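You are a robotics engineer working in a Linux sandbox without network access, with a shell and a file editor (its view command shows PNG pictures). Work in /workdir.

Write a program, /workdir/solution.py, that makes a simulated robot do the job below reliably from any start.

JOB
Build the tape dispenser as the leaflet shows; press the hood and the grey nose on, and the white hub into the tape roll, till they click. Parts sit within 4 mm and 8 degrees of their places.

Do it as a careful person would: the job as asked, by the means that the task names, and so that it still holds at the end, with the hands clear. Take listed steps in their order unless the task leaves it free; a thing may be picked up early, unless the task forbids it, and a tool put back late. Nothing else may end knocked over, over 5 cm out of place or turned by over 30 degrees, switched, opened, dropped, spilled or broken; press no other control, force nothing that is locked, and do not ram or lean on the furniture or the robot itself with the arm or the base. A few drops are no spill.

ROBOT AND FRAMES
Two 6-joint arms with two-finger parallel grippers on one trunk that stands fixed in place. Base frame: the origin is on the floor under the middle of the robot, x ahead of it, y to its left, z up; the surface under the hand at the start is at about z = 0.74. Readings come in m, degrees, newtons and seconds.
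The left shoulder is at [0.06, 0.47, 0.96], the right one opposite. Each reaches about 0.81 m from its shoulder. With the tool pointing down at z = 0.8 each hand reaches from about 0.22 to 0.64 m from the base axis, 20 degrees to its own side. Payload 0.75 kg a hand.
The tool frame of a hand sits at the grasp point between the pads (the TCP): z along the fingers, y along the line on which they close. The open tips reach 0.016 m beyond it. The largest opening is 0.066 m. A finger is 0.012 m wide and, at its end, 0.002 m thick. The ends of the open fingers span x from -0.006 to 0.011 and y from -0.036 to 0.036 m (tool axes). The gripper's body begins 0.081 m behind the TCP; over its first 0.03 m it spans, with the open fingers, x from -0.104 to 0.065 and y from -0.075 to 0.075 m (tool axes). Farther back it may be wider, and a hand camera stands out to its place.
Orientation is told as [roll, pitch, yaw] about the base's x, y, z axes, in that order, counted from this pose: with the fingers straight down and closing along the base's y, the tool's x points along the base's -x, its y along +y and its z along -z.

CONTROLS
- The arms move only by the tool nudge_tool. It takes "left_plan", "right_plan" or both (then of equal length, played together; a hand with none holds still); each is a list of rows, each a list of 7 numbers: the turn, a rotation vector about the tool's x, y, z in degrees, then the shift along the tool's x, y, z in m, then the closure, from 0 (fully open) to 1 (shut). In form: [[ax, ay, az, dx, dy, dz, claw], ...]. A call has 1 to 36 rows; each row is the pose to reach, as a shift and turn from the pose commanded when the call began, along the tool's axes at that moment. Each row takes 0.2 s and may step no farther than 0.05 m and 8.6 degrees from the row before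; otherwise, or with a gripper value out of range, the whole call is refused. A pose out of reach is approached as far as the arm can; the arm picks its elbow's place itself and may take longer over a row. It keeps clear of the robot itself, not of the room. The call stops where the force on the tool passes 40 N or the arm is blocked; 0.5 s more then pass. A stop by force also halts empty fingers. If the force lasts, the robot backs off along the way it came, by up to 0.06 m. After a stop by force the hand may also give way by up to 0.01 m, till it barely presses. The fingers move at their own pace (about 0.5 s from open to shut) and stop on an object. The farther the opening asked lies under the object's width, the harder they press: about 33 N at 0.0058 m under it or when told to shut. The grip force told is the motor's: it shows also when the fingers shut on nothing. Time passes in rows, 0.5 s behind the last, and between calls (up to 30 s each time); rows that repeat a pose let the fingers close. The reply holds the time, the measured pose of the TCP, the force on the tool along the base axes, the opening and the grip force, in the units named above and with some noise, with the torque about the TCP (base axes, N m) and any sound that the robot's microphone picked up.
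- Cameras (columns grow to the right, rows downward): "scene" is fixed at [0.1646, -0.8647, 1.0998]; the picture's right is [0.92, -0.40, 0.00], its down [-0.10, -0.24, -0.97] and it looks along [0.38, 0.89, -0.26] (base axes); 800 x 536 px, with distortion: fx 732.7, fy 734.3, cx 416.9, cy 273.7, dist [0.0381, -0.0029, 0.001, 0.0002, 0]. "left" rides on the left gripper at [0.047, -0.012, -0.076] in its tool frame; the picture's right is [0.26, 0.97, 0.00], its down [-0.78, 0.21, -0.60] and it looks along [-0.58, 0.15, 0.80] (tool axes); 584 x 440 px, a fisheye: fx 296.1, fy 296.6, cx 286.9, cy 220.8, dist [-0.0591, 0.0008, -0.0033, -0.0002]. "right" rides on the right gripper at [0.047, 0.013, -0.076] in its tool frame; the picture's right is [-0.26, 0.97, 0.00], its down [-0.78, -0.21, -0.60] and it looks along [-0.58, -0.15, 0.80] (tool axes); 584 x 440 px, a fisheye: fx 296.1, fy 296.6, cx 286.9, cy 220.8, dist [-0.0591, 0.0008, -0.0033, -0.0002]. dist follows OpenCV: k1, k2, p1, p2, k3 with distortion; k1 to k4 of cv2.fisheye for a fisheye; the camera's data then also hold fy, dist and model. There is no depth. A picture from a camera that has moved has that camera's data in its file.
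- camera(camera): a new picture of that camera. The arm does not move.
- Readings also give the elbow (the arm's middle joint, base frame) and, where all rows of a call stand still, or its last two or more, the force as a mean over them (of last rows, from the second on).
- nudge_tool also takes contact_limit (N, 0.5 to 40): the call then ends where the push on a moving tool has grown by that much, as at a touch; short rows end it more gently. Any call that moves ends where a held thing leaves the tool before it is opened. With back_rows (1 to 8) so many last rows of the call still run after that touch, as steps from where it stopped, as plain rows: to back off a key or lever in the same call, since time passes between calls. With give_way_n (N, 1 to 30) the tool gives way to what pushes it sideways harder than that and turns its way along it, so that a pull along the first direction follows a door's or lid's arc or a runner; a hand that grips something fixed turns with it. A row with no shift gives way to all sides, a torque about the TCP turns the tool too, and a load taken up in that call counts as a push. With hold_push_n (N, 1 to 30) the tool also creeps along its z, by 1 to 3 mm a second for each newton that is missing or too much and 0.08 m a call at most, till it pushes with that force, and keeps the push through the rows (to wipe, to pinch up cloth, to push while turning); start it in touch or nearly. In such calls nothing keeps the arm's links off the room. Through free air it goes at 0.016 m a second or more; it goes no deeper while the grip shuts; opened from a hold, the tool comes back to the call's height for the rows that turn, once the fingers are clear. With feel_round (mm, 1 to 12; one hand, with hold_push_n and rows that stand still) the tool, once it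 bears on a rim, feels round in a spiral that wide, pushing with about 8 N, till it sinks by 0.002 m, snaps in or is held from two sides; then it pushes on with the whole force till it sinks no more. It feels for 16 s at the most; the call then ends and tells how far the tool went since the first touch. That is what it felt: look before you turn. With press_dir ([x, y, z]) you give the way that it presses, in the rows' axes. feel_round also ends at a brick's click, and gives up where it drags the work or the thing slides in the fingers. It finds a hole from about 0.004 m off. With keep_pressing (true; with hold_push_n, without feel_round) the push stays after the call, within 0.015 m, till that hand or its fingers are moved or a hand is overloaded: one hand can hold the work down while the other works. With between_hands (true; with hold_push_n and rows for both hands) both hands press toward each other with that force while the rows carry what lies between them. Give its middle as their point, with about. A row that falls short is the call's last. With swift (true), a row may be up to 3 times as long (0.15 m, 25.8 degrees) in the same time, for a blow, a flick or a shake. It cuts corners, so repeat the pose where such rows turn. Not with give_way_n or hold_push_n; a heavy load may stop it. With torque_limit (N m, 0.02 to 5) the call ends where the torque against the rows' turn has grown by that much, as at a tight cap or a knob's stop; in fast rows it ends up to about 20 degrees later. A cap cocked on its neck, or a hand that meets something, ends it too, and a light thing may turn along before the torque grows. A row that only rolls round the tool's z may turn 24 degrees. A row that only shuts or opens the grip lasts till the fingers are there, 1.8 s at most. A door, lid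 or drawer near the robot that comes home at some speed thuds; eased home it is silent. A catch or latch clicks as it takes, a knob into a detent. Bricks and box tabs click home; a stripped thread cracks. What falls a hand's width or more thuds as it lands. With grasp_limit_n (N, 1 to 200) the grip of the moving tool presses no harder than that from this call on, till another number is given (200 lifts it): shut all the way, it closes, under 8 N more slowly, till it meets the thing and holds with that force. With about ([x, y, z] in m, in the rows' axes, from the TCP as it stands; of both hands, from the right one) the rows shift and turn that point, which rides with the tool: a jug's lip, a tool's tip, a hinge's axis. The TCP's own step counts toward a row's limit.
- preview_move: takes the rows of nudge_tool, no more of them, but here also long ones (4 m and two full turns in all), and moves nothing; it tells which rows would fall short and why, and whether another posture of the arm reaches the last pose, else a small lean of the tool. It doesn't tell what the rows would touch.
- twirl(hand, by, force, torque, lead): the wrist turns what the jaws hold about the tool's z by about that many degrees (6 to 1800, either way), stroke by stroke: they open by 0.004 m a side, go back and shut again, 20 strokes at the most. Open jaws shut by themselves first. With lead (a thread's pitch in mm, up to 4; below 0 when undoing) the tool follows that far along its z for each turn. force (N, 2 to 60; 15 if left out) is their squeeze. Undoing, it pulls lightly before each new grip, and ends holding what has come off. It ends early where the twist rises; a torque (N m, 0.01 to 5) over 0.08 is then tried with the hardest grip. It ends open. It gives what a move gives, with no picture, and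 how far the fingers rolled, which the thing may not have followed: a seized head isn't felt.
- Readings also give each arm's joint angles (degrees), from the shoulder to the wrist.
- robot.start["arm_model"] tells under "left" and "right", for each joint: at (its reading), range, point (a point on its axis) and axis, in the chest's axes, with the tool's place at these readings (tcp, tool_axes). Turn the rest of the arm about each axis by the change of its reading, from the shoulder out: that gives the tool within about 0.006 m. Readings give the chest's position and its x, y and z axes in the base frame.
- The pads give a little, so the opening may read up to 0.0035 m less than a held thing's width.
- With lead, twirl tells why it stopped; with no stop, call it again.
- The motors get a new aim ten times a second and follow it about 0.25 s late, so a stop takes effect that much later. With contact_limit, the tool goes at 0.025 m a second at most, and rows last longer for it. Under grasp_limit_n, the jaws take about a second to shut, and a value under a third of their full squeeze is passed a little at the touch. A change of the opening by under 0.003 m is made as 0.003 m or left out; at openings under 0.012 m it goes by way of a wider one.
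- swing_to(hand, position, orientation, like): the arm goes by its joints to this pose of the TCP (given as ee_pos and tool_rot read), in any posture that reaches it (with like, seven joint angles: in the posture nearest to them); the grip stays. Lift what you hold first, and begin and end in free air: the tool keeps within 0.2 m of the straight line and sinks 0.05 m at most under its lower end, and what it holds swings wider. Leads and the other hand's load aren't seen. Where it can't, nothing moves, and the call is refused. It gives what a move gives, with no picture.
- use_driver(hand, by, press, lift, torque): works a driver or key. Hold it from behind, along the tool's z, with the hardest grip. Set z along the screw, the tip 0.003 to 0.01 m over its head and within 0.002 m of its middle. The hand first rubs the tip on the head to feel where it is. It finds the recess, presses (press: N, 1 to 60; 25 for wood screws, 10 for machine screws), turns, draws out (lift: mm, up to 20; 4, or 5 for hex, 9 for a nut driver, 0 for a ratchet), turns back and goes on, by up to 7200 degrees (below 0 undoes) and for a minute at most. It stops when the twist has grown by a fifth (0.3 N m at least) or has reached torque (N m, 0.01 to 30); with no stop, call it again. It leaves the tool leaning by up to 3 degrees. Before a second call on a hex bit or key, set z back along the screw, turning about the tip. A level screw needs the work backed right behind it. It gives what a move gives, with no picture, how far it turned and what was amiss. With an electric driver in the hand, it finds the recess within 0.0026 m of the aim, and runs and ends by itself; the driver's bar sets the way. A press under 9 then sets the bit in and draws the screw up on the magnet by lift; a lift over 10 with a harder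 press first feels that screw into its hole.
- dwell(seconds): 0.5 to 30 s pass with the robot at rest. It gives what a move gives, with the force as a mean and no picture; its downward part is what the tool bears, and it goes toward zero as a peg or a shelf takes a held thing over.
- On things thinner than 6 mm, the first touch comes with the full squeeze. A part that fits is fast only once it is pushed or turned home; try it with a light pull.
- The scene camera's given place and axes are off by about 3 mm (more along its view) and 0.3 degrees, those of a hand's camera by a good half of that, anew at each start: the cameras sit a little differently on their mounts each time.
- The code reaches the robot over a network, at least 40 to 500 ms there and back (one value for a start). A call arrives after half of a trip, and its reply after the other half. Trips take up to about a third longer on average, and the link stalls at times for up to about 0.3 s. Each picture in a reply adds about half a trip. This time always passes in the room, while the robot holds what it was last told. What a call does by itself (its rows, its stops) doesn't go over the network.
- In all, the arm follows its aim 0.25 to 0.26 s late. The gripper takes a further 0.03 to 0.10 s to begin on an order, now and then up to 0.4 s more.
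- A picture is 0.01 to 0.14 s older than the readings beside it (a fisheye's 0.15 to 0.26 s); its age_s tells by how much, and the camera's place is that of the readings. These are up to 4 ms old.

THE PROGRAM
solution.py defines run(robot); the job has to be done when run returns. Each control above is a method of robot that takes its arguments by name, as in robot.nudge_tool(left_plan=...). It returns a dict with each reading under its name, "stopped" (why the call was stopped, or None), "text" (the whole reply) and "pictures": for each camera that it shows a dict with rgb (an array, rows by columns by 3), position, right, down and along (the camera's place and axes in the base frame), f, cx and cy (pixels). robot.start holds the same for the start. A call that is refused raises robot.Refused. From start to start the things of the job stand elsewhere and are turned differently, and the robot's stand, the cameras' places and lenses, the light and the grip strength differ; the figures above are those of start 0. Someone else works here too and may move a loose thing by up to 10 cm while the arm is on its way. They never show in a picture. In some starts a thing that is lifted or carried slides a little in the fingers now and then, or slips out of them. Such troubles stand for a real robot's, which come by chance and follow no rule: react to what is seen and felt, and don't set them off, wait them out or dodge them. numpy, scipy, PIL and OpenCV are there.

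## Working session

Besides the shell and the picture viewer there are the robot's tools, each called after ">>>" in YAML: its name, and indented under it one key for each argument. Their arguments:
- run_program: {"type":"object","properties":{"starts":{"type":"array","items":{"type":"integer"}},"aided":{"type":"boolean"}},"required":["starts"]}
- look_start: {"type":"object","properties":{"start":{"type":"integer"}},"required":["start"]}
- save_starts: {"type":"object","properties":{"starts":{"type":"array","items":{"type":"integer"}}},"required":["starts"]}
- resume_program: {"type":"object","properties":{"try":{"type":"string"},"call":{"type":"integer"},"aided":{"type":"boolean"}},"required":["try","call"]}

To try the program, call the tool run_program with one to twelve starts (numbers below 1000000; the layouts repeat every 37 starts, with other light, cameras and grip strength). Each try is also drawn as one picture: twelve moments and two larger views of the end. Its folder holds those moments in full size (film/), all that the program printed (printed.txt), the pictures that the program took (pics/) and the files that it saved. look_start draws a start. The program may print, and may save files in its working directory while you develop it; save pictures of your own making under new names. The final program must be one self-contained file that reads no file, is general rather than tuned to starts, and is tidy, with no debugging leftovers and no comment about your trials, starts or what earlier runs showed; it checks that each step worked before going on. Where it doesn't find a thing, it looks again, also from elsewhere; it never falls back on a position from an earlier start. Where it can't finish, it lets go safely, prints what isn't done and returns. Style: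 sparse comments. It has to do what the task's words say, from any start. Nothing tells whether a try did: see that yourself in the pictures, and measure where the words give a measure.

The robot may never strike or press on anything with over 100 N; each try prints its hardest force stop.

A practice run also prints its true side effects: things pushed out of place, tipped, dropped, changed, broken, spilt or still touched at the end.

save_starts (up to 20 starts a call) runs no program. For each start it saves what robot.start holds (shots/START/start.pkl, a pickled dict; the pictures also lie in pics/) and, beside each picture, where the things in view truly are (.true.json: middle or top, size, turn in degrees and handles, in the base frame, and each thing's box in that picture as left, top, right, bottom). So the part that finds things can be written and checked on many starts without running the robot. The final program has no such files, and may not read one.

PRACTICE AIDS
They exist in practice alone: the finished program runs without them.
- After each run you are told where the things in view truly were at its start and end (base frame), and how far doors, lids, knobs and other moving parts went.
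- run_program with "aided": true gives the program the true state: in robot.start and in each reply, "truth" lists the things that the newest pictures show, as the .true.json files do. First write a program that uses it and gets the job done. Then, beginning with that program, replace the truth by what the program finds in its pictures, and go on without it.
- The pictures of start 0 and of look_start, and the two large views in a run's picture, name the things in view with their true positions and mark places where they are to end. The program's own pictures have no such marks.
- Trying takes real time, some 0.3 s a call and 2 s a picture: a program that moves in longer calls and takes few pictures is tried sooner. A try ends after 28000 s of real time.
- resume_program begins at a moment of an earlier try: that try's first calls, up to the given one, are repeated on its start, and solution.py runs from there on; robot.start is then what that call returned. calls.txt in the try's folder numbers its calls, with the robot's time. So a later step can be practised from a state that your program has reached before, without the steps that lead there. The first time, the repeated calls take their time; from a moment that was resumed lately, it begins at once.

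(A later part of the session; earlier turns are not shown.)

```bash
cd /workdir && cat src/j_job.py
```

```text
# ---------------------------------------------------------------- handling the parts

CARRYING = 0.12
PRESSING = 33


class Hands:
    def __init__(self, bench, planner):
        self.bench, self.planner = bench, planner

    def confirm(self, part, view, lenience=1.0):
        """Corrects a part's pose by a new picture, which has to show it about where it was taken to be."""
        fit = self.bench.fit_part(part, part.pose, [view], spread((1.5, 1.5, 0.7), (1, 1, 2)))
        trace('  confirm', round(fit.quality, 2), fit.count, fmt(difference(fit.pose, part.pose, part.middle)), 'loc', round(view.fit.quality, 2))  # DEV
        if not view.located or fit.quality * lenience < part.kind.plainness:
            part.sure = False
            raise Trouble(f"the {part.name} is not where it was")
        part.pose = fit.pose

    def reach_for(self, arm, part, grasp, out):
        """Brings the open fingers round a part, from a little way out."""
        for attempt in range(3):
            tool = part.pose @ grasp.tool
            arm.approach(shifted(tool, out * 0.016), out)
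            arm.glide(tool, 0.025)
            self.bench.look(arm)
            miss = difference(inv(tool) @ arm.tool, HERE, TIP)
            trace('  at grasp', fmt(miss))  # DEV
            if np.abs(miss[:3]).max() < (1.5 + attempt) * MM:
                return
            arm.glide(shifted(tool, out * 0.03))
        raise Trouble(f"the {arm.side} hand does not get to the {part.name}")

    def close_on(self, arm, part, grasp):
        grip = inv(arm.tool) @ part.pose
        arm.set_gap(0)
        if not grasp.least - SQUEEZE < arm.gap < grasp.width + 3 * MM:
            part.sure = part.grip is not None
            raise Trouble(f"the fingers missed the {part.name}")
        # The pads centre the part and mostly square it up.
        settling = difference(inv(grasp.tool), grip, TIP) * (0, 1, 0, 0.7, 0, 0.7)
        grip, grasp = motion(settling, TIP) @ grip, copy.copy(grasp)
        if grasp.turn is not None:
            square = arm.gap < grasp.least + 0.5 * MM
            grip = motion(np.r_[0, 0, 0, grip[:3, :3] @ grasp.turn * (1 if square else 0.4)], TIP) @ grip
            grasp.width, grasp.turn = (grasp.least, None) if square else (arm.gap + MM, grasp.turn)
            trace('  askew', square, arm.gap)  # DEV
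        part.grip, part.grasp, arm.held = grip, grasp, part

    def pick(self, arm, part, grasp):
        self.planner.make_room(arm)
        tool = part.pose @ grasp.tool
        out = way_out(tool)
        part.failed.append((arm, grasp))
        self.planner.travel(arm, shifted(tool, out * 0.045), gap=self.planner.opening(part, grasp, tool, (14, 11, 9)))
        self.confirm(part, self.bench.look(arm))
        self.reach_for(arm, part, grasp, out)
        self.close_on(arm, part, grasp)
        self.watch(arm, (1.5, 0.6, 1.5), 1 if grasp.turn is None else 5)
        arm.glide(shifted(arm.tool, Z * 0.035), 0.05)
        self.watch(arm)
        part.failed.pop()

    def watch(self, arm, shift=0.4, turn=0.3):
        """Looks where the hand is and how its part sits in it."""
        part = arm.held
        if arm.has_lost:
            raise Trouble(f"the {part.name} has slipped out")
        self.bench.fit_grip(arm, self.bench.look(arm), shift, turn)
        part.pose = arm.tool @ part.grip

    def let_go(self, arm):
        part = arm.held
        part.pose, part.grip, arm.held = arm.tool @ part.grip, None, None
        arm.set_gap(self.planner.opening(part, part.grasp, arm.tool, (8, 6, 4.5)))
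        arm.glide(shifted(arm.tool, way_out(arm.tool) * 0.04), free=False)

    def set_down(self, arm, place):
        part = arm.held
        self.planner.travel(arm, shifted(place, Z * 0.02) @ inv(part.grip), CARRYING)
        self.watch(arm)
        arm.approach(shifted(place, Z * 0.004) @ inv(part.grip), Z)
        arm.glide(shifted(place, Z * -MM) @ inv(part.grip), 0.02, free=False)
        self.let_go(arm)
        part.pose = level(part.pose @ inv(place)) @ place
        self.confirm(part, self.bench.look(arm))

    def hand_over(self, giver, place, taker, grasp):
        part = giver.held
        self.planner.travel(giver, place @ inv(part.grip), CARRYING)
        self.watch(giver)
        tool = part.pose @ grasp.tool
        out = -tool[:3, 2]
        self.planner.travel(taker, shifted(tool, out * 0.05), gap=grasp.opening(24))
        for distance in (0.018, 0, None):
            view = self.bench.look(taker)
            fit = Fit([view], [(part.shape, part.pose)], self.bench.things() + view.others[:-1], spread(3, 2), part.middle, 2.5, 4)
            trace('  passing', round(fit.quality, 2), fit.count, fmt(difference(fit.move, HERE, part.middle)), 'loc', round(view.fit.quality, 2))  # DEV
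            if fit.quality < 0.35:
                raise Trouble(f"the {taker.side} hand does not see the {part.name}")
            part.pose = taker.tool @ taker.mount @ inv(view.pose) @ part.kind.spun_like(fit.move @ part.pose, part.pose)
            if distance is not None:
                taker.approach(shifted(part.pose @ grasp.tool, out * distance), out)
        given = part.grasp
        self.close_on(taker, part, grasp)
        giver.held = None
        giver.set_gap(given.opening(12))
        giver.glide(shifted(giver.tool, giver.tool[:3, 2] * -0.05))
        self.watch(taker, (1.5, 0.6, 1.5), 1.5)
        self.planner.park(giver)

    def hover(self, arm, seat, over):
        """Lines the part up just above its seat."""
        part = arm.held
        for attempt in range(6):
            arm.approach(over(seat.depth + 2.5 * MM), Z)
            self.watch(arm)
            aim, points = over(seat.depth) @ part.grip, part.shape.points
            low = apply(aim, points)[:, 2]
            foot = points[low < low.min() + 4 * MM]
            miss = (apply(part.pose, foot) - apply(part.kind.spun_like(aim, part.pose), foot))[:, :2]
            trace('  hover', fmt(seat.miss(part, part.pose)), 'foot', (np.abs(miss).max(0) * 1e3), 'servo', fmt(arm.last_miss)[:3])  # DEV
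            if np.abs(miss).max() < seat.play * (1 + attempt / 4):
                return

    def sink(self, arm, seat, over):
        """Lowers the part into its seat. Tells whether it went in."""
        part = arm.held

        def height():
            trace('  sunk', fmt(seat.miss(part, arm.tool @ part.grip)), arm.force, arm.heard)  # DEV
            return seat.miss(part, arm.tool @ part.grip)[2]

        # On the rim, the play in the joints makes the part seem some mm lower than it is.
        lowest = seat.drop - 0.5 * MM
        for depth in (6.5 * MM, 9 * MM):
            arm.glide(over(max(seat.depth - depth, lowest)), 0.02, free=False)
            if height() < seat.depth - 4.7 * MM:
                arm.glide(over(lowest), 0.02, free=False)
                break
            if height() > seat.depth + 1.5 * MM:
                return False
        else:
            arm.feel_round(8, 3)
        return arm.clicked or height() < seat.drop + 3.5 * MM

    def insert(self, arm, seat, goal):
        part, local = arm.held, inv(seat.host.pose) @ shifted(goal, -Z * seat.drop)

        def over(height):
            return shifted(seat.host.pose @ local, Z * height) @ inv(part.grip)

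        self.planner.travel(arm, over(seat.depth + 0.02), CARRYING)
        self.watch(arm)
        for _ in range(3):
            self.hover(arm, seat, over)
            arm.heard = ""
            if self.sink(arm, seat, over):
                break
            arm.glide(over(seat.depth + 0.024), free=False)
            arm.anchor()
            self.watch(arm, (1.5, 0.5, 1.5), (1, 3, 1))
        else:
            raise Misfit(f"the {part.name} does not go in")
        if seat.clicks:
            arm.press(PRESSING)
        part.clicked = arm.clicked
        self.let_go(arm)
        part.pose = seat.host.pose @ local
        self.confirm(part, self.bench.look(arm), 1.35)
        trace(' seated', fmt(seat.miss(part, part.pose)), part.clicked)  # DEV

    def push(self, part):
        """Presses a part home with the shut fingers."""
        arm, tool = self.planner.poke(part)
        self.planner.make_room(arm)
        self.planner.travel(arm, shifted(tool, Z * 0.03), gap=0)
        self.bench.look(arm)
        arm.approach(shifted(tool, Z * 0.004), Z)
        arm.heard = ""
        arm.glide(shifted(tool, Z * -MM), 0.02, free=False)
        arm.press(PRESSING + 4)
        part.clicked, part.pushes = arm.clicked, part.pushes + 1
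        arm.glide(shifted(arm.tool, Z * 0.035), free=False)
        self.confirm(part, self.bench.look(arm), 1.35)

    def recover(self):
        """Gets both hands clear of whatever they are at, and notes what has been lost."""
        for arm in self.bench.arms:
            part = arm.held
            if part:
                arm.set_gap(0)
            if part and arm.has_lost:
                print(f"The {part.name} has fallen.")
                part.pose, part.grip, part.sure, arm.held = arm.tool @ part.grip, None, False, None
                part.pose = self.bench.dropped(part, part.pose)
            with contextlib.suppress(Trouble):
                if not arm.held and not self.planner.is_clear(arm):
                    arm.set_gap(min(FULL_GAP, arm.gap + 8 * MM))
                    arm.glide(shifted(arm.tool, way_out(arm.tool) * 0.035), free=False)
        for arm in self.bench.arms:
            with contextlib.suppress(Trouble):
                if arm.held and not self.planner.is_clear(arm):
                    arm.glide(shifted(arm.tool, Z * 0.03), free=False)
            with contextlib.suppress(Trouble):
                if arm.held:
                    self.watch(arm, 1, 2)

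    def stand_down(self):
        """Lays down what the hands hold, and takes them away."""
        self.recover()
        for arm in sorted(self.bench.arms, key=lambda a: a.held is not None):
            with contextlib.suppress(Trouble):
                if arm.held:
                    self.set_down(arm, self.planner.aside(arm))
            with contextlib.suppress(Trouble):
                self.planner.park(arm)


# ---------------------------------------------------------------- the job

class Job:
    def __init__(self, robot):
        self.robot, self.bench = robot, Bench(robot)
        bench, self.planner = self.bench, Planner(self.bench)
        self.finder, self.hands = Finder(bench, self.planner), Hands(bench, self.planner)
        base, hood = bench.base, bench.hood
        self.steps = [(bench.weights, [Seat(base, at(0, y, 24), 16, 1) for y in (-38, -70)]),
                      ([hood], [Seat(base, at(0, -54, 22), 20, 1, clicks=True)]),
                      ([bench.nose], [Seat(hood, at(0, -18, 38.5), 12, 0.7, clicks=True)]),
                      ([bench.roller], [Seat(hood, at(0, 16, 34.25), 10, 1.2, drop=2)]),
                      *[([plate], [Seat(base, at(x, 42, 47), 16, 0.6)]) for plate, x in zip(bench.plates, (19, -19))],
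                      ([bench.hub], [Seat(bench.roll, HERE, 14, 0.8, clicks=True)]),
                      ([bench.wheel], [Seat(base, at(0, 42, 75, QUARTER_Y), 16, 1)])]

    def settle(self, part, seat):
        """Finishes with a part that lies in its seat."""
        bench = self.bench
        if seat.clicks and not part.clicked and part.pushes < 2:
            return self.hands.push(part)
        home = seat.home(part, part.pose)
        part.pose, part.seat = level(part.pose @ inv(home)) @ home, seat
        if part is bench.hub:
            bench.wheel.pose, bench.wheel.sure = part.pose, True
            bench.parts = [p for p in bench.parts if p not in (bench.hub, bench.roll)] + [bench.wheel]
        else:
            bench.built.append(part)

    def advance(self, part, seats):
        """Takes the next step that brings a part nearer to a seat."""
        if not seats[0].host.sure:
            return self.finder.find(seats[0].host)
        if not part.sure:
            return self.finder.find(part, [seat.home(part, HERE if part.pose is None else part.pose) for seat in seats])
        for seat in seats:
            if part.grip is None and seat.holds(part, part.pose):
                return self.settle(part, seat)
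        goals = [(seat, shifted(goal, Z * seat.drop)) for seat in seats for goal in seat.goals(part)]
        legs = self.planner.route(part, [goal for _, goal in goals])
        arm, grasp, how, place = legs[0]
        if arm.held is not part:
            self.hands.pick(arm, part, grasp)
        elif how == "board":
            self.hands.set_down(arm, place)
        elif how == "air":
            self.hands.hand_over(arm, place, *legs[1][:2])
        else:
            self.hands.insert(arm, next(seat for seat, goal in goals if goal is place), place)

    def install(self, parts, seats):
        def nearness(p):
            return 9 if p.pose is None else -min(np.linalg.norm(p.middle - arm.shoulder) for arm in self.bench.arms)

        waiting = sorted((p for p in parts if not p.seat), key=nearness)
        for _ in range(30 * len(waiting)):
            part = waiting[0]
            try:
                self.advance(part, [seat for seat in seats if all(p.seat is not seat for p in parts)])
            except (Trouble, self.robot.Refused) as trouble:
                print(f"Trying again, as {trouble}.")
                trace('TROUBLE', trouble)  # DEV
                self.hands.recover()
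                if isinstance(trouble, NoRoute) or isinstance(trouble, Misfit) and part.kind.stands:
                    self.hands.stand_down()
                    part.sure, waiting = part.grip is not None, waiting[::-1] if part.grip is None else waiting
            waiting = [p for p in waiting if not p.seat]
            if not waiting:
                return
        if waiting:
            raise Failure(f"the {waiting[0].name} could not be fitted")

    def review(self):
        """Looks the dispenser over. Tells whether all that shows is still in its place."""
        bench = self.bench
        views = self.finder.look_round(apply(bench.base.pose, np.array([0, -10, 60]) * MM), 0.22)
        for part in [p for p in bench.built if p.seat and p not in bench.weights]:
            fit = bench.fit_part(part, part.pose, views, spread(2, 2))
            trace(' review', part.name, round(fit.quality, 2), fit.count, fmt(part.seat.miss(part, fit.pose)))  # DEV
            if fit.count > 30 and (fit.quality < 0.7 * part.kind.plainness or not part.seat.holds(part, fit.pose)):
                part.seat, part.sure = None, False
                bench.built.remove(part)
        return not self.left_to_do()

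    def left_to_do(self):
        return [f"{'pressing home' if part.seat else 'fitting'} the {part.name}" for parts, seats in self.steps for part in parts
                if not part.seat or seats[0].clicks > part.clicked]

    def build(self):
        bench = self.bench
        self.finder.get_bearings()
        self.finder.take_stock([bench.hood, *bench.weights, bench.nose])
        for _ in range(2):
            for parts, seats in self.steps:
                self.install(parts, seats)
            if self.review():
                break


def run(robot):
    job = Job(robot)
    try:
        job.build()
    except Exception as reason:
        traceback.print_exc(file=sys.stdout)  # DEV
        print(f"Stopping, as {reason}.")
    job.hands.stand_down()
    left = job.left_to_do()
    print("Not done: " + ", ".join(left) + "." if left else "The tape dispenser is built.")
```

```bash
cd /workdir && cat src/f_parts.py src/g_bench.py
```

```text
# ---------------------------------------------------------------- parts and grasps

TIP = np.array([4.2, 0, 16.2]) * MM
FINGER_POINTS = [np.vstack([(P := f.solids[0].surface(3))[P[:, 2] > -8 * MM], f.solids[0].surface(7), f.solids[1].surface(12)]) for f in FINGERS]
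BODY_POINTS = np.vstack([s.surface(16) for s in HAND.solids])
QUARTER_X, QUARTER_Y, HALF_X, HALF_Y, HALF_Z = (rot(axis * a * DEG) for axis, a in ((X, 90), (Y, 90), (X, 180), (Y, 180), (Z, 180)))
UPRIGHT = np.eye(3)
LOOKALIKES = [UPRIGHT, QUARTER_X, QUARTER_Y, QUARTER_Y.T, rot(Z * 90 * DEG), HALF_X, HALF_Y]


def finger_points(gap):
    return np.vstack([P + Y * sign * gap / 2 for P, sign in zip(FINGER_POINTS, SIGNS)])


def spins(axis, step):
    return [rot(axis * a * DEG) for a in range(0, 360, step)]


class Grasp:
    """The tool's pose in a part's frame. The finger tips reach so many mm past the spot."""

    def __init__(self, spot, closing, approach, width, past, cost=0.0):
        R = np.array([np.cross(closing, approach), closing, approach]).T
        self.tool = pose((np.array(spot) + approach * past) * MM - R @ TIP, R)
        self.width = self.least = width * MM
        self.cost, self.turn = cost, None

    def moved_to(self, tool):
        other = copy.copy(self)
        other.tool = tool
        return other

    def askew(self, axis, angle, shape):
        """The same grasp with the hand turned about an axis through the part, so that the pads meet it at an angle."""
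        other = self.moved_to(pose(R=rot(axis * angle)) @ self.tool)
        other.width, other.least = np.ptp(shape.points @ other.tool[:3, 1]), self.width
        other.cost, other.turn = self.cost + 2 + (angle / (12 * DEG)) ** 2, axis * angle
        return other

    def opening(self, room=14):
        return min(self.width + room * MM, FULL_GAP)


def across(closing, width, spots, pasts=((6, 0),), cost=0.0, step=10):
    """Grasps on two parallel faces, from all round."""
    first = np.roll(closing, 1)
    return [Grasp(spot, sign * closing, R @ first, width, past, cost + more)
            for spot in spots for past, more in pasts for R in spins(closing, step) for sign in SIGNS]


def by_corners(size, inset, cost):
    """Shallow grasps on a block, with the finger tips only so far inside its nearest edges."""
    return [Grasp(-np.clip(2.5 * approach, -1, 1) * (np.array(size) / 2 - inset), sign * closing, approach, closing @ size, 0, cost)
            for closing in (X, Y, Z) for approach in (R @ rot(closing * 5 * DEG) @ np.roll(closing, 1) for R in spins(closing, 10)) for sign in SIGNS]


def round_rod(axis, width, spot, past, leans, step):
    """Grasps on a rod, leaning by so many degrees from its axis."""
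    first = np.roll(axis, 1)
    return [Grasp(spot, R @ first, -rot(R @ first * lean * DEG) @ axis, width, past, cost) for R in spins(axis, step) for lean, cost in leans]


class Kind:
    """A shape with its grasps, the turns that leave it the same, and the ways in which it can lie.
    Its plainness is how well it should fit a picture; its twist, by how many degrees a picture may have it turn in the fingers."""

    def __init__(self, shape, paint, grasps, same, rests, stands=0, axis=None, load=0.0, plainness=0.45, twist=12):
        self.shape, self.paint, self.same, self.rests, self.stands, self.axis = shape, paint, same, rests, rests[:stands], axis
        self.load, self.plainness, self.twist = load, plainness, twist
        self.grasps = [g for g in grasps if shape.distance(apply(g.tool, finger_points(g.width + 4 * MM)), 2 * MM).min() > 0.5 * MM]
        self.middle = (shape.points.min(0) + shape.points.max(0)) / 2
        self.radius = np.linalg.norm(shape.points - self.middle, axis=1).max()

    def lying(self, R, x, y, floor):
        """Its pose with its middle over a place, turned by R and resting on a level floor."""
        place = np.array([x, y, 0]) - R @ self.middle
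        place[2] = floor - (self.shape.points @ R[2]).min()
        return pose(place, R)

    def turn_between(self, A, B):
        return min(np.linalg.norm(rotvec(A[:3, :3] @ R @ B[:3, :3].T)) for R in self.same)

    def spun_like(self, T, other):
        """A round part's pose, turned about its axis to be nearest to another."""
        if self.axis is None:
            return T
        a, b = np.roll(self.axis, 1), np.roll(self.axis, 2)
        R = T[:3, :3].T @ other[:3, :3]
        return T @ pose(R=rot(self.axis * np.arctan2(b @ R @ a - a @ R @ b, a @ R @ a + b @ R @ b)))


def kinds():
    either = ((6, 0), (2.5, 0.7))
    axle = [grasp for end in (Z, -Z) for grasp in round_rod(end, 5.8, 21 * end, 3.8, [(0, 0), (12, 0.3), (-12, 0.3), (24, 1), (-24, 1)], 20)]
    rim = [Grasp(R @ (33, 0, 1.3), sign * Z, -R @ X, 16.6, 6) for R in spins(Z, 10) for sign in SIGNS]
    barrel = [grasp for a in range(40, 141, 10) for depth, more in ((4, 0), (2.3, 0.8))
              for grasp in round_rod(X, 14, (0, 0, 0), (depth - 3.5 * abs(np.cos(a * DEG))) / np.sin(a * DEG), [(a, abs(a - 90) / 60 + more)], 10)]
    return dict(
        base=Kind(BASE, BLUE, [], [UPRIGHT], []),
        weight=Kind(WEIGHT, IRON, across(X, 40, [(0, 0, 9), (0, 0, -9)]) + across(Y, 24, [(0, 0, 9), (0, 0, -9)], cost=0.3)
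                    + across(Z, 36, [(0, 0, 0)], cost=0.3) + by_corners((40, 24, 36), 9, 1.5),
                    [UPRIGHT, HALF_X, HALF_Y, HALF_Z], [(UPRIGHT, 180), (QUARTER_X, 180), (QUARTER_Y, 180)], 2, load=2.6),
        hood=Kind(HOOD, BLUE, across(X, 48, [(0, 0, 14)]) + across(X, 48, [(0, -12, 14), (0, 12, 14)], cost=0.8),
                  [UPRIGHT], [(UPRIGHT, 360)], 1),
        nose=Kind(NOSE, GREY, across(X, 24.8, [(0, 0, 2)], either) + across(Y, 16.9, [(0, 0, 2)], either, cost=0.3) + across(Z, 25, [(0, 0, 0)], either, cost=1),
                  [UPRIGHT, HALF_Z], [(QUARTER_X, 360), (UPRIGHT, 180), (QUARTER_Y, 360), (HALF_X, 180)], 2, plainness=0.35, twist=3),
        roller=Kind(ROLLER, YELLOW, barrel, [R @ flip for R in spins(X, 10) for flip in (UPRIGHT, HALF_Z)], [(UPRIGHT, 180)], axis=X),
        plate=Kind(PLATE, BLUE, across(X, 6, [(0, 0, 14)]) + across(X, 6, [(0, y, 12) for y in (-14, 14)], cost=0.4)
                   + across(X, 6, [(0, y, 0) for y in (-26, 26)], cost=1.2), [UPRIGHT, HALF_Z], [(QUARTER_Y, 360)]),
        hub=Kind(HUB, WHITE, axle, spins(Z, 20), [(rot(X * a * DEG), 360) for a in (31, 155)], axis=Z),
        roll=Kind(ROLL, TAPE, [], spins(Z, 20), [(UPRIGHT, 1)], axis=Z),
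        wheel=Kind(WHEEL, WHITE, axle + rim, spins(Z, 10), [(rot(X * a * DEG), 360) for a in (24, 90, 156)], axis=Z, load=0.8))


class Part:
    """Its pose in the work frame is None while unknown. Its grip is its pose in the tool that holds it."""

    def __init__(self, name, kind, place=None):
        self.name, self.kind, self.shape, self.pose = name, kind, kind.shape, place
        self.grip = self.grasp = self.seat = None
        self.sure, self.clicked, self.pushes, self.failed = place is not None, False, 0, []

    @property
    def middle(self):
        return apply(self.pose, self.kind.middle)


class Seat:
    """A part's place on its host. The part comes from above, over the last mm of depth with so many mm of play.
    It may be left to drop the very last mm."""

    def __init__(self, host, place, depth, play, clicks=False, drop=0):
        self.host, self.place, self.depth, self.play, self.clicks, self.drop = host, place, depth * MM, play * MM, clicks, drop * MM

    def goals(self, part):
        return [self.host.pose @ self.place @ pose(R=R) for R in part.kind.same]

    def home(self, part, place):
        """The pose in this seat that is most like another."""
        return part.kind.spun_like(min(self.goals(part), key=lambda T: -np.trace(T[:3, :3].T @ place[:3, :3])), place)

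    def miss(self, part, place):
        home = self.home(part, place)
        return difference(place, home, apply(home, part.kind.middle))

    def holds(self, part, place):
        """Whether the part lies in here at that pose, though it may have yet to click."""
        miss, room = self.miss(part, place), 0.6 * self.depth if self.clicks and not part.clicked else 3 * MM
        return np.hypot(*miss[:2]) < 3 * MM and abs(miss[2]) < room and np.linalg.norm(miss[3:]) < 6 * DEG


# ---------------------------------------------------------------- the bench: where things are

GOOD_FIT = 0.45
GROUND = [(TABLE_TOP, HERE), (BOARD, HERE), (HOLDERS, HERE)]


def peaks(scores, places, apart, count):
    """Indices of the best scores whose places lie apart."""
    chosen, scores = [], np.array(scores, float)
    while len(chosen) < count and np.isfinite(scores.max()):
        chosen.append(scores.argmax())
        scores[np.linalg.norm(places - places[chosen[-1]], axis=1) < apart] = -np.inf
    return chosen


def nearest(P, things, within):
    """The least distance from points to the things, up to a limit."""
    best = within
    for shape, T in things:
        local = apply(inv(T), P)
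        local = local[np.all((local > shape.low - best) & (local < shape.high + best), axis=1)]
        if len(local):
            best = min(best, shape.distance(local, max(best, MM)).min())
    return best


def hover_height(shape, T):
    """How far the shape is above the board and the table."""
    P = apply(T, np.vstack([shape.points, shape.edges[::2, :3]]))
    return np.minimum(BOARD.solids[0].distance(P), P[:, 2] - TABLE_LEVEL).min()


def resting(kind, R, place):
    T = kind.lying(R, *place[:2], 0)
    for _ in range(3):
        T = shifted(T, -Z * hover_height(kind.shape, T))
    return T


def leans_at(place, radius):
    """The turns by which a thing may lean at a place, as it lies over the board's edge."""
    beyond = np.abs(place[:2] - (-0.04, 0)) - (0.14, 0.32)
    k = beyond.argmax()
    outward = np.eye(3)[k] * np.sign(place[k])
    return [UPRIGHT] + [rot(np.cross(Z, outward) * np.arcsin(min(0.45, 7.5 * MM / radius)))] * int(-6 * MM < beyond[k] < radius)


def nose_marks(T, views):
    """How plainly the views show the seam round the nose, and its socket in that one face and in no other."""
    u, v = np.mgrid[-0.8:0.8:81j, -0.7:0.7:11j][..., None]
    slopes = np.c_[u.ravel(), v.ravel(), np.ones(u.size)]
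    total, weights = 0.0, 0.3
    for view, out in itertools.product(views, (X, -X, Y, -Y, Z, -Z)):
        up = X if out[2] else Z
        P = apply(T, (out + u * up + v * np.cross(up, out)) * NOSE.high)
        uv, sight = view.pixels(P), view.pose[:3, 3] - P[40, 5]
        facing = unit(sight) @ T[:3, :3] @ out
        if facing > 0.3 and view.covers(uv).all() and (view.meets(uv[::40, ::5].reshape(-1, 2), [])[2] == ANY).all():
            shade = tints(view.sample(uv))[..., 0]
            rough = np.var(shade.ravel() - slopes @ np.linalg.lstsq(slopes, shade.ravel(), rcond=None)[0])
            seam = 0 if out[2] else np.abs(shade.mean(1) - gaussian_filter1d(shade.mean(1), 4))[48:61].max() ** 2
            weight = facing * min(1.0, view.focal[0] / np.linalg.norm(sight) / 2000) ** 2
            total += weight * (seam / (seam + 0.02 ** 2) + rough / (rough + 0.1 ** 2) * (1 if out[2] < 0 else -1))
            weights += weight
    return total / weights


def level(T, height=0.0):
    return pose(np.r_[T[:2, 3], height], about_z(np.arctan2(T[1, 0], T[0, 0])))


class Bench:
    def __init__(self, robot):
        self.robot, self.kinds = robot, kinds()
        k = self.kinds
        self.weights, self.hood, self.nose = [Part("weight", k["weight"]) for _ in range(2)], Part("hood", k["hood"]), Part("nose", k["nose"])
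        self.roller = Part("roller", k["roller"], at(-120, -65.3, 11))
        self.plates = [Part("side plate", k["plate"], at(x, 220, 43)) for x in (34, -14)]
        self.hub, self.roll = Part("hub", k["hub"], at(-115, 70, 29)), Part("tape roll", k["roll"], at(-115, 210, 30))
        self.base, self.wheel, self.roll.sure = Part("base", k["base"], HERE), Part("hub with the roll", k["wheel"]), False
        self.parts = [self.base, *self.weights, self.hood, self.nose, self.roller, *self.plates, self.hub, self.roll]
        self.built, self.leaflet, self.arms, self.furniture = [self.base], None, [], []
        self.scene = None
        self.marks = painted_points(self.things(), -Z, (-210, -350, 0), (130, 350, 0), 30)

    def things(self, *without):
        """All that is known to stand on the table, beginning with what is built."""
        parts = self.built + [p for p in self.parts if p not in self.built]
        return [(p.shape, p.pose) for p in parts if p.pose is not None and p.grip is None and p not in without] + GROUND

    def clutter(self, but=None):
        """What may be in the way of a view or a hand, besides the things."""
        found = list(self.furniture)
        for arm in self.arms:
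            if arm is not but:
                found += [(HAND, arm.tool), *fingers(arm.gap, arm.tool)] + ([(arm.held.shape, arm.tool @ arm.held.grip)] if arm.held else [])
        return found

    def find_board(self, scene):
        """The work frame in the robot's frame, or None."""
        poses = flat_poses((330, 680, 10), (-250, 260, 10), (-20, 21, 4), 749)
        scene.pose = scene.told
        for k in peaks(scene.colour_match(*self.marks, poses), poses[:, :3, 3], 0.03, 3):
            scene.pose = inv(poses[k]) @ scene.told
            scene.set_balance(self.things())
            fit = Fit([scene], self.things(), [], spread((12, 12, 2), (0.3, 0.3, 3)), np.zeros(3), rounds=4)
            if fit.quality > GOOD_FIT:
                scene.pose = inv(fit.move) @ scene.pose
                return level(poses[k] @ fit.move, poses[k][2, 3])
        return None

    def find_leaflet(self, views):
        marks = painted_points([(LEAFLET, HERE)], X, (0, -210, 0), (0, 20, 100), 50)
        poses = flat_poses((90, 300, 8), (-250, 260, 8), (-30, 31, 5), -9)
        fits = []
        for k in peaks(sum(v.colour_match(*marks, poses) for v in views), poses[:, :3, 3], 0.025, 5):
            fit = Fit(views, [(LEAFLET, poses[k])], self.things(), spread(12 * ON_A_LEVEL[:3], 5 * ON_A_LEVEL[3:]), apply(poses[k], -0.1 * Y), rounds=4)
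            fits.append((fit.quality, k, fit.move @ poses[k]))
            if fit.quality > 0.62:
                break
        quality, _, place = max(fits)
        if quality > GOOD_FIT:
            self.leaflet = place
            self.furniture.append((LEAFLET_STAND, place))

    def locate(self, arm, view):
        """Finds from the things in a hand's picture where its camera truly is. Tells whether it could."""
        things, others, tcp = self.things(), self.clutter(arm), arm.tool[:3, 3]
        view.set_balance(things)
        guess, doubt = view.pose, 3 * arm.tool_doubt() + spread(1, 0.2)
        fit = Fit([view], things, others, doubt, tcp, rounds=4 if doubt[3, 3] > DEG ** 2 else 3, loose=len(self.built))
        if fit.quality < 0.55:
            draws = np.random.default_rng(0).multivariate_normal(np.zeros(6), doubt + spread(4, 1), 1500)
            moves = np.array([motion(step, tcp) for step in draws])
            view.pose = inv(moves[view.colour_match(*self.marks, moves).argmax()]) @ guess
            second = Fit([view], things, others, spread(5, 1.5), tcp, rounds=4, loose=len(self.built))
            fit, view.pose = (second, view.pose) if second.quality > fit.quality + 0.08 else (fit, guess)
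        view.located = fit.quality > GOOD_FIT and fit.count > 60
        if view.located:
            view.pose = inv(fit.move) @ view.pose
            view.set_balance(things)
            for part in self.built:
                part.pose = level(fit.slide) @ part.pose
            arm.learn(view.pose @ inv(arm.mount), fit.cov + spread(0.15, 0.04))
            arm.balance = view.balance
        view.others, view.fit = others, fit
        return view.located

    def look(self, arm):
        view = arm.picture()
        self.locate(arm, view)
        return view

    def look_on(self):
        """A new picture of the scene camera."""
        view = View(self.robot.camera(camera="scene")["pictures"]["scene"])
        view.pose, view.balance, view.others = self.scene.pose, self.scene.balance, self.clutter()
        view.pose = inv(Fit([view], self.things(), view.others, spread(2, 0.3), np.zeros(3)).move) @ view.pose
        return view

    def align_camera(self, arm, views):
        """Corrects the camera's place on the hand by where the open fingers show."""
        if not views:
            return
        poses = [v.pose for v in views]
        for view in views:
            view.pose, view.hiding = arm.told_mount, []
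        fit = Fit(views, fingers(FULL_GAP), [], spread(1.8, 0.18), arm.told_mount[:3, 3])
        if fit.quality > 0.3:
            arm.mount = inv(fit.move) @ arm.told_mount
        for view, T in zip(views, poses):
            view.pose, view.hiding = T, fingers(FULL_GAP, inv(arm.mount))

    def fit_part(self, part, place, views, cov, rounds=3):
        fit = Fit(views, [(part.shape, place)], self.things(part) + self.furniture, cov, apply(place, part.kind.middle), step=2.5, rounds=rounds)
        fit.pose = part.kind.spun_like(fit.move @ place, place)
        return fit

    def fit_grip(self, arm, view, shift, turn):
        """Measures how the held part sits in the fingers: within so many mm and degrees as before, or slid. Gives the fit's quality."""
        part, tool = arm.held, view.pose @ inv(arm.mount)
        axes, place, view.hiding = np.kron(np.eye(2), tool[:3, :3]), tool @ part.grip, view.hiding[:2]
        fit, slid = (Fit([view], [(part.shape, place)], self.things() + view.others, axes @ cov @ axes.T, apply(tool, TIP), 2.5, rounds)
                     for cov, rounds in ((spread(shift, turn), 3), (spread((4, 1, 4), (2, part.kind.twist, 2)), 4)))
        fit = slid if slid.quality > fit.quality + 0.06 and slid.quality * slid.count > 1.1 * fit.quality * fit.count else fit
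        trace('  grip', round(fit.quality, 2), fit.count, 'SLID' * (fit is slid), fmt(difference(inv(tool) @ fit.move @ place, part.grip, TIP)), 'loc', round(view.fit.quality, 2), 'gap', arm.gap)  # DEV
        if fit.quality > 0.3:
            part.grip = part.kind.spun_like(inv(tool) @ fit.move @ place, part.grip)
        view.hiding = view.hiding + [(part.shape, inv(arm.mount) @ part.grip)]
        return fit.quality

    def lay_flat(self, part, fit, views):
        """Fits again on the level floor, if the part lies on it."""
        kind, R, middle = part.kind, fit.pose[:3, :3], apply(fit.pose, part.kind.middle)
        up = R @ (np.sign(R[2]) * (np.abs(R[2]) == np.abs(R[2]).max()))
        flat = resting(kind, rot(unit(np.cross(up, Z)) * angle_between(up, Z)) @ R, middle)
        props = [thing for thing in self.things(part) if thing[0] not in (BOARD, TABLE_TOP)]
        may_lean = len(leans_at(middle, kind.radius)) > 1 or nearest(apply(fit.pose, part.shape.edges[:, :3]), props, 2 * MM) < 2 * MM
        if angle_between(up, Z) > (7 if may_lean else 16) * DEG or abs(apply(flat, kind.middle)[2] - middle[2]) > 4 * MM:
            return fit
        second = self.fit_part(part, flat, views, spread((2, 2, 0.5), 3 * ON_A_LEVEL[3:]), 2)
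        return second if second.quality > fit.quality - (0.035 if may_lean else 0.25) else fit

    def clearance(self, part, place):
        """How far the part would be from all other things."""
        return nearest(apply(place, np.vstack([part.shape.points, part.shape.edges[::2, :3]])), self.things(part), 0.03)

    def dropped(self, part, place):
        """The part's pose, let straight down till it touches."""
        for _ in range(25):
            room = self.clearance(part, place)
            if room < 0.2 * MM:
                break
            place = shifted(place, -Z * room)
        return place

    def top_at(self, P, part):
        """The height of what would bear the part at each of some places."""
        rays = unit(P - 8 * Z)
        return np.maximum(8 + rays[:, 2] * cast(8 * Z, rays, self.things(part))[0], TABLE_LEVEL)

    def laid(self, part, R, place):
        """The part's pose, turned by R and resting at a place, be it on the floor or on another thing."""
        T, top = resting(part.kind, R, place), self.top_at(place[None], part)[0]
        return T if top < MM else self.dropped(part, shifted(T, Z * (top + 0.02)))

    def free_spots(self, part):
        """Places on the board where the part can stand, with the room round each."""
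        spots = np.array([(x, y, 0) for x in range(-150, 90, 15) for y in range(-290, 300, 15)]) * MM
        ring = np.c_[circle(2 * part.kind.radius, sides=12), np.full(12, 4 * MM)]
        things = [thing for thing in self.things(part) + self.furniture if thing[0] not in (BOARD, TABLE_TOP)]
        spots = spots[np.all(np.abs(spots[:, :2] - (-0.04, 0)) < np.array([0.135, 0.315]) - part.kind.radius, axis=1)]
        return spots, np.array([nearest(np.vstack([spot + ring, spot + ring * (0.4, 0.4, 1)]), things, 0.04) for spot in spots])

    def floor_grid(self, step):
        """Places on the table, so many mm apart, and the number of their rows."""
        xs, ys = np.arange(-244, 200, step) * MM, np.arange(-450, 420, step) * MM
        return np.stack(np.meshgrid(xs, ys, [0], indexing="ij"), -1).reshape(-1, 3), len(xs)

    def sight(self, view, P):
        """How well a view shows each of some places on the table, from 0 to 1."""
        uv = view.pixels(P)
        distance, inside = np.linalg.norm(P - view.pose[:3, 3], axis=1), view.covers(uv, 20)
        inside[inside] = view.meets(uv[inside], self.things() + view.others)[0] > distance[inside] - 0.03
        return inside * view.sharpness(distance)

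    def suspects(self, part, views, count):
        """Places at which several views show something of the part's colour that is not yet known."""
        P, rows = self.floor_grid(4)
        thick = np.ptp(part.shape.points, axis=0).min()
        P[:, 2] = self.top_at(P, part) + 0.55 * min(thick, 0.026)
        total, weight = np.zeros(len(P)), np.full(len(P), 0.3)
        for view in views:
            depth, odd, tint = view.strangeness(self.things(part) + view.others)
            uv = view.pixels(P)
            seen = (view.sample((uv - 1) / 3, depth) > np.linalg.norm(P - view.pose[:3, 3], axis=1) - 4 * MM) * view.covers(uv, 8)
            like = view.sample((uv - 1) / 3, (odd * looks_like(tint, part.kind.paint)).astype(np.float32))
            total, weight = total + seen * np.sqrt(like), weight + seen
        score = cv2.GaussianBlur(((total / weight) ** 2).reshape(rows, -1), (0, 0), part.kind.radius / (14 * MM)).ravel()
        return [P[k] for k in peaks(np.where(score > 0.15, score, -np.inf), P, 1.4 * part.kind.radius, count)]

    def identify(self, part, place, views, likely=()):
        """The best fit of the part near a place, over the ways in which it can lie. None if the views don't show the place."""
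        kind, things = part.kind, self.things(part) + self.furniture
        views = [v for v in views if v.covers(v.pixels(place), 8) and v.meets(v.pixels(place[None]), v.others)[2][0] == ANY]
        views = sorted(views, key=lambda v: np.linalg.norm(v.pose[:3, 3] - place) / v.focal[0])[:4]
        if not views:
            return None

        def unrest(*more):
            return sum(v.unrest(place, 1.25 * kind.radius, [*more, *things]) for v in views)

        def ranked(guesses, cov, rounds):
            fits = [self.fit_part(part, T, views, cov, rounds) for T in guesses]
            for fit in fits:
                afloat = np.clip(50 * (abs(self.clearance(part, fit.pose)) - 1.2 * MM), 0, 0.5)
                fit.score = fit.quality + 1 - unrest((part.shape, fit.pose)) / bare - afloat
                fit.score += 0.8 * nose_marks(fit.pose, views) if part is self.nose else 0
            return sorted(fits, key=lambda f: -f.score)

        bare = unrest() + 1e-6
        guesses = [self.laid(part, lean @ about_z(a * DEG) @ R, place) for R, period in kind.rests for a in range(0, period, 30)
                   for lean in leans_at(place, kind.radius)]
        fits = ranked(guesses, spread((5, 5, 2), (5, 5, 10)), 1)[:8]
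        guesses = [f.pose for f in fits] + [T for T in likely if np.linalg.norm(apply(T, kind.middle) - place) < 0.04]
        fits = ranked(guesses, spread(3, 6), 3)
        turned = [self.laid(part, fits[0].pose[:3, :3] @ R, apply(fits[0].pose, kind.middle)) for R in LOOKALIKES]
        best, *others = sorted(fits + ranked(turned, spread(2.5, 5), 3), key=lambda f: -f.score)
        fit = self.lay_flat(part, best, views)
        fit.score, fit.lead = best.score, best.score - max([0, *(f.score for f in others if kind.turn_between(f.pose, best.pose) > 25 * DEG)])
        return fit
```

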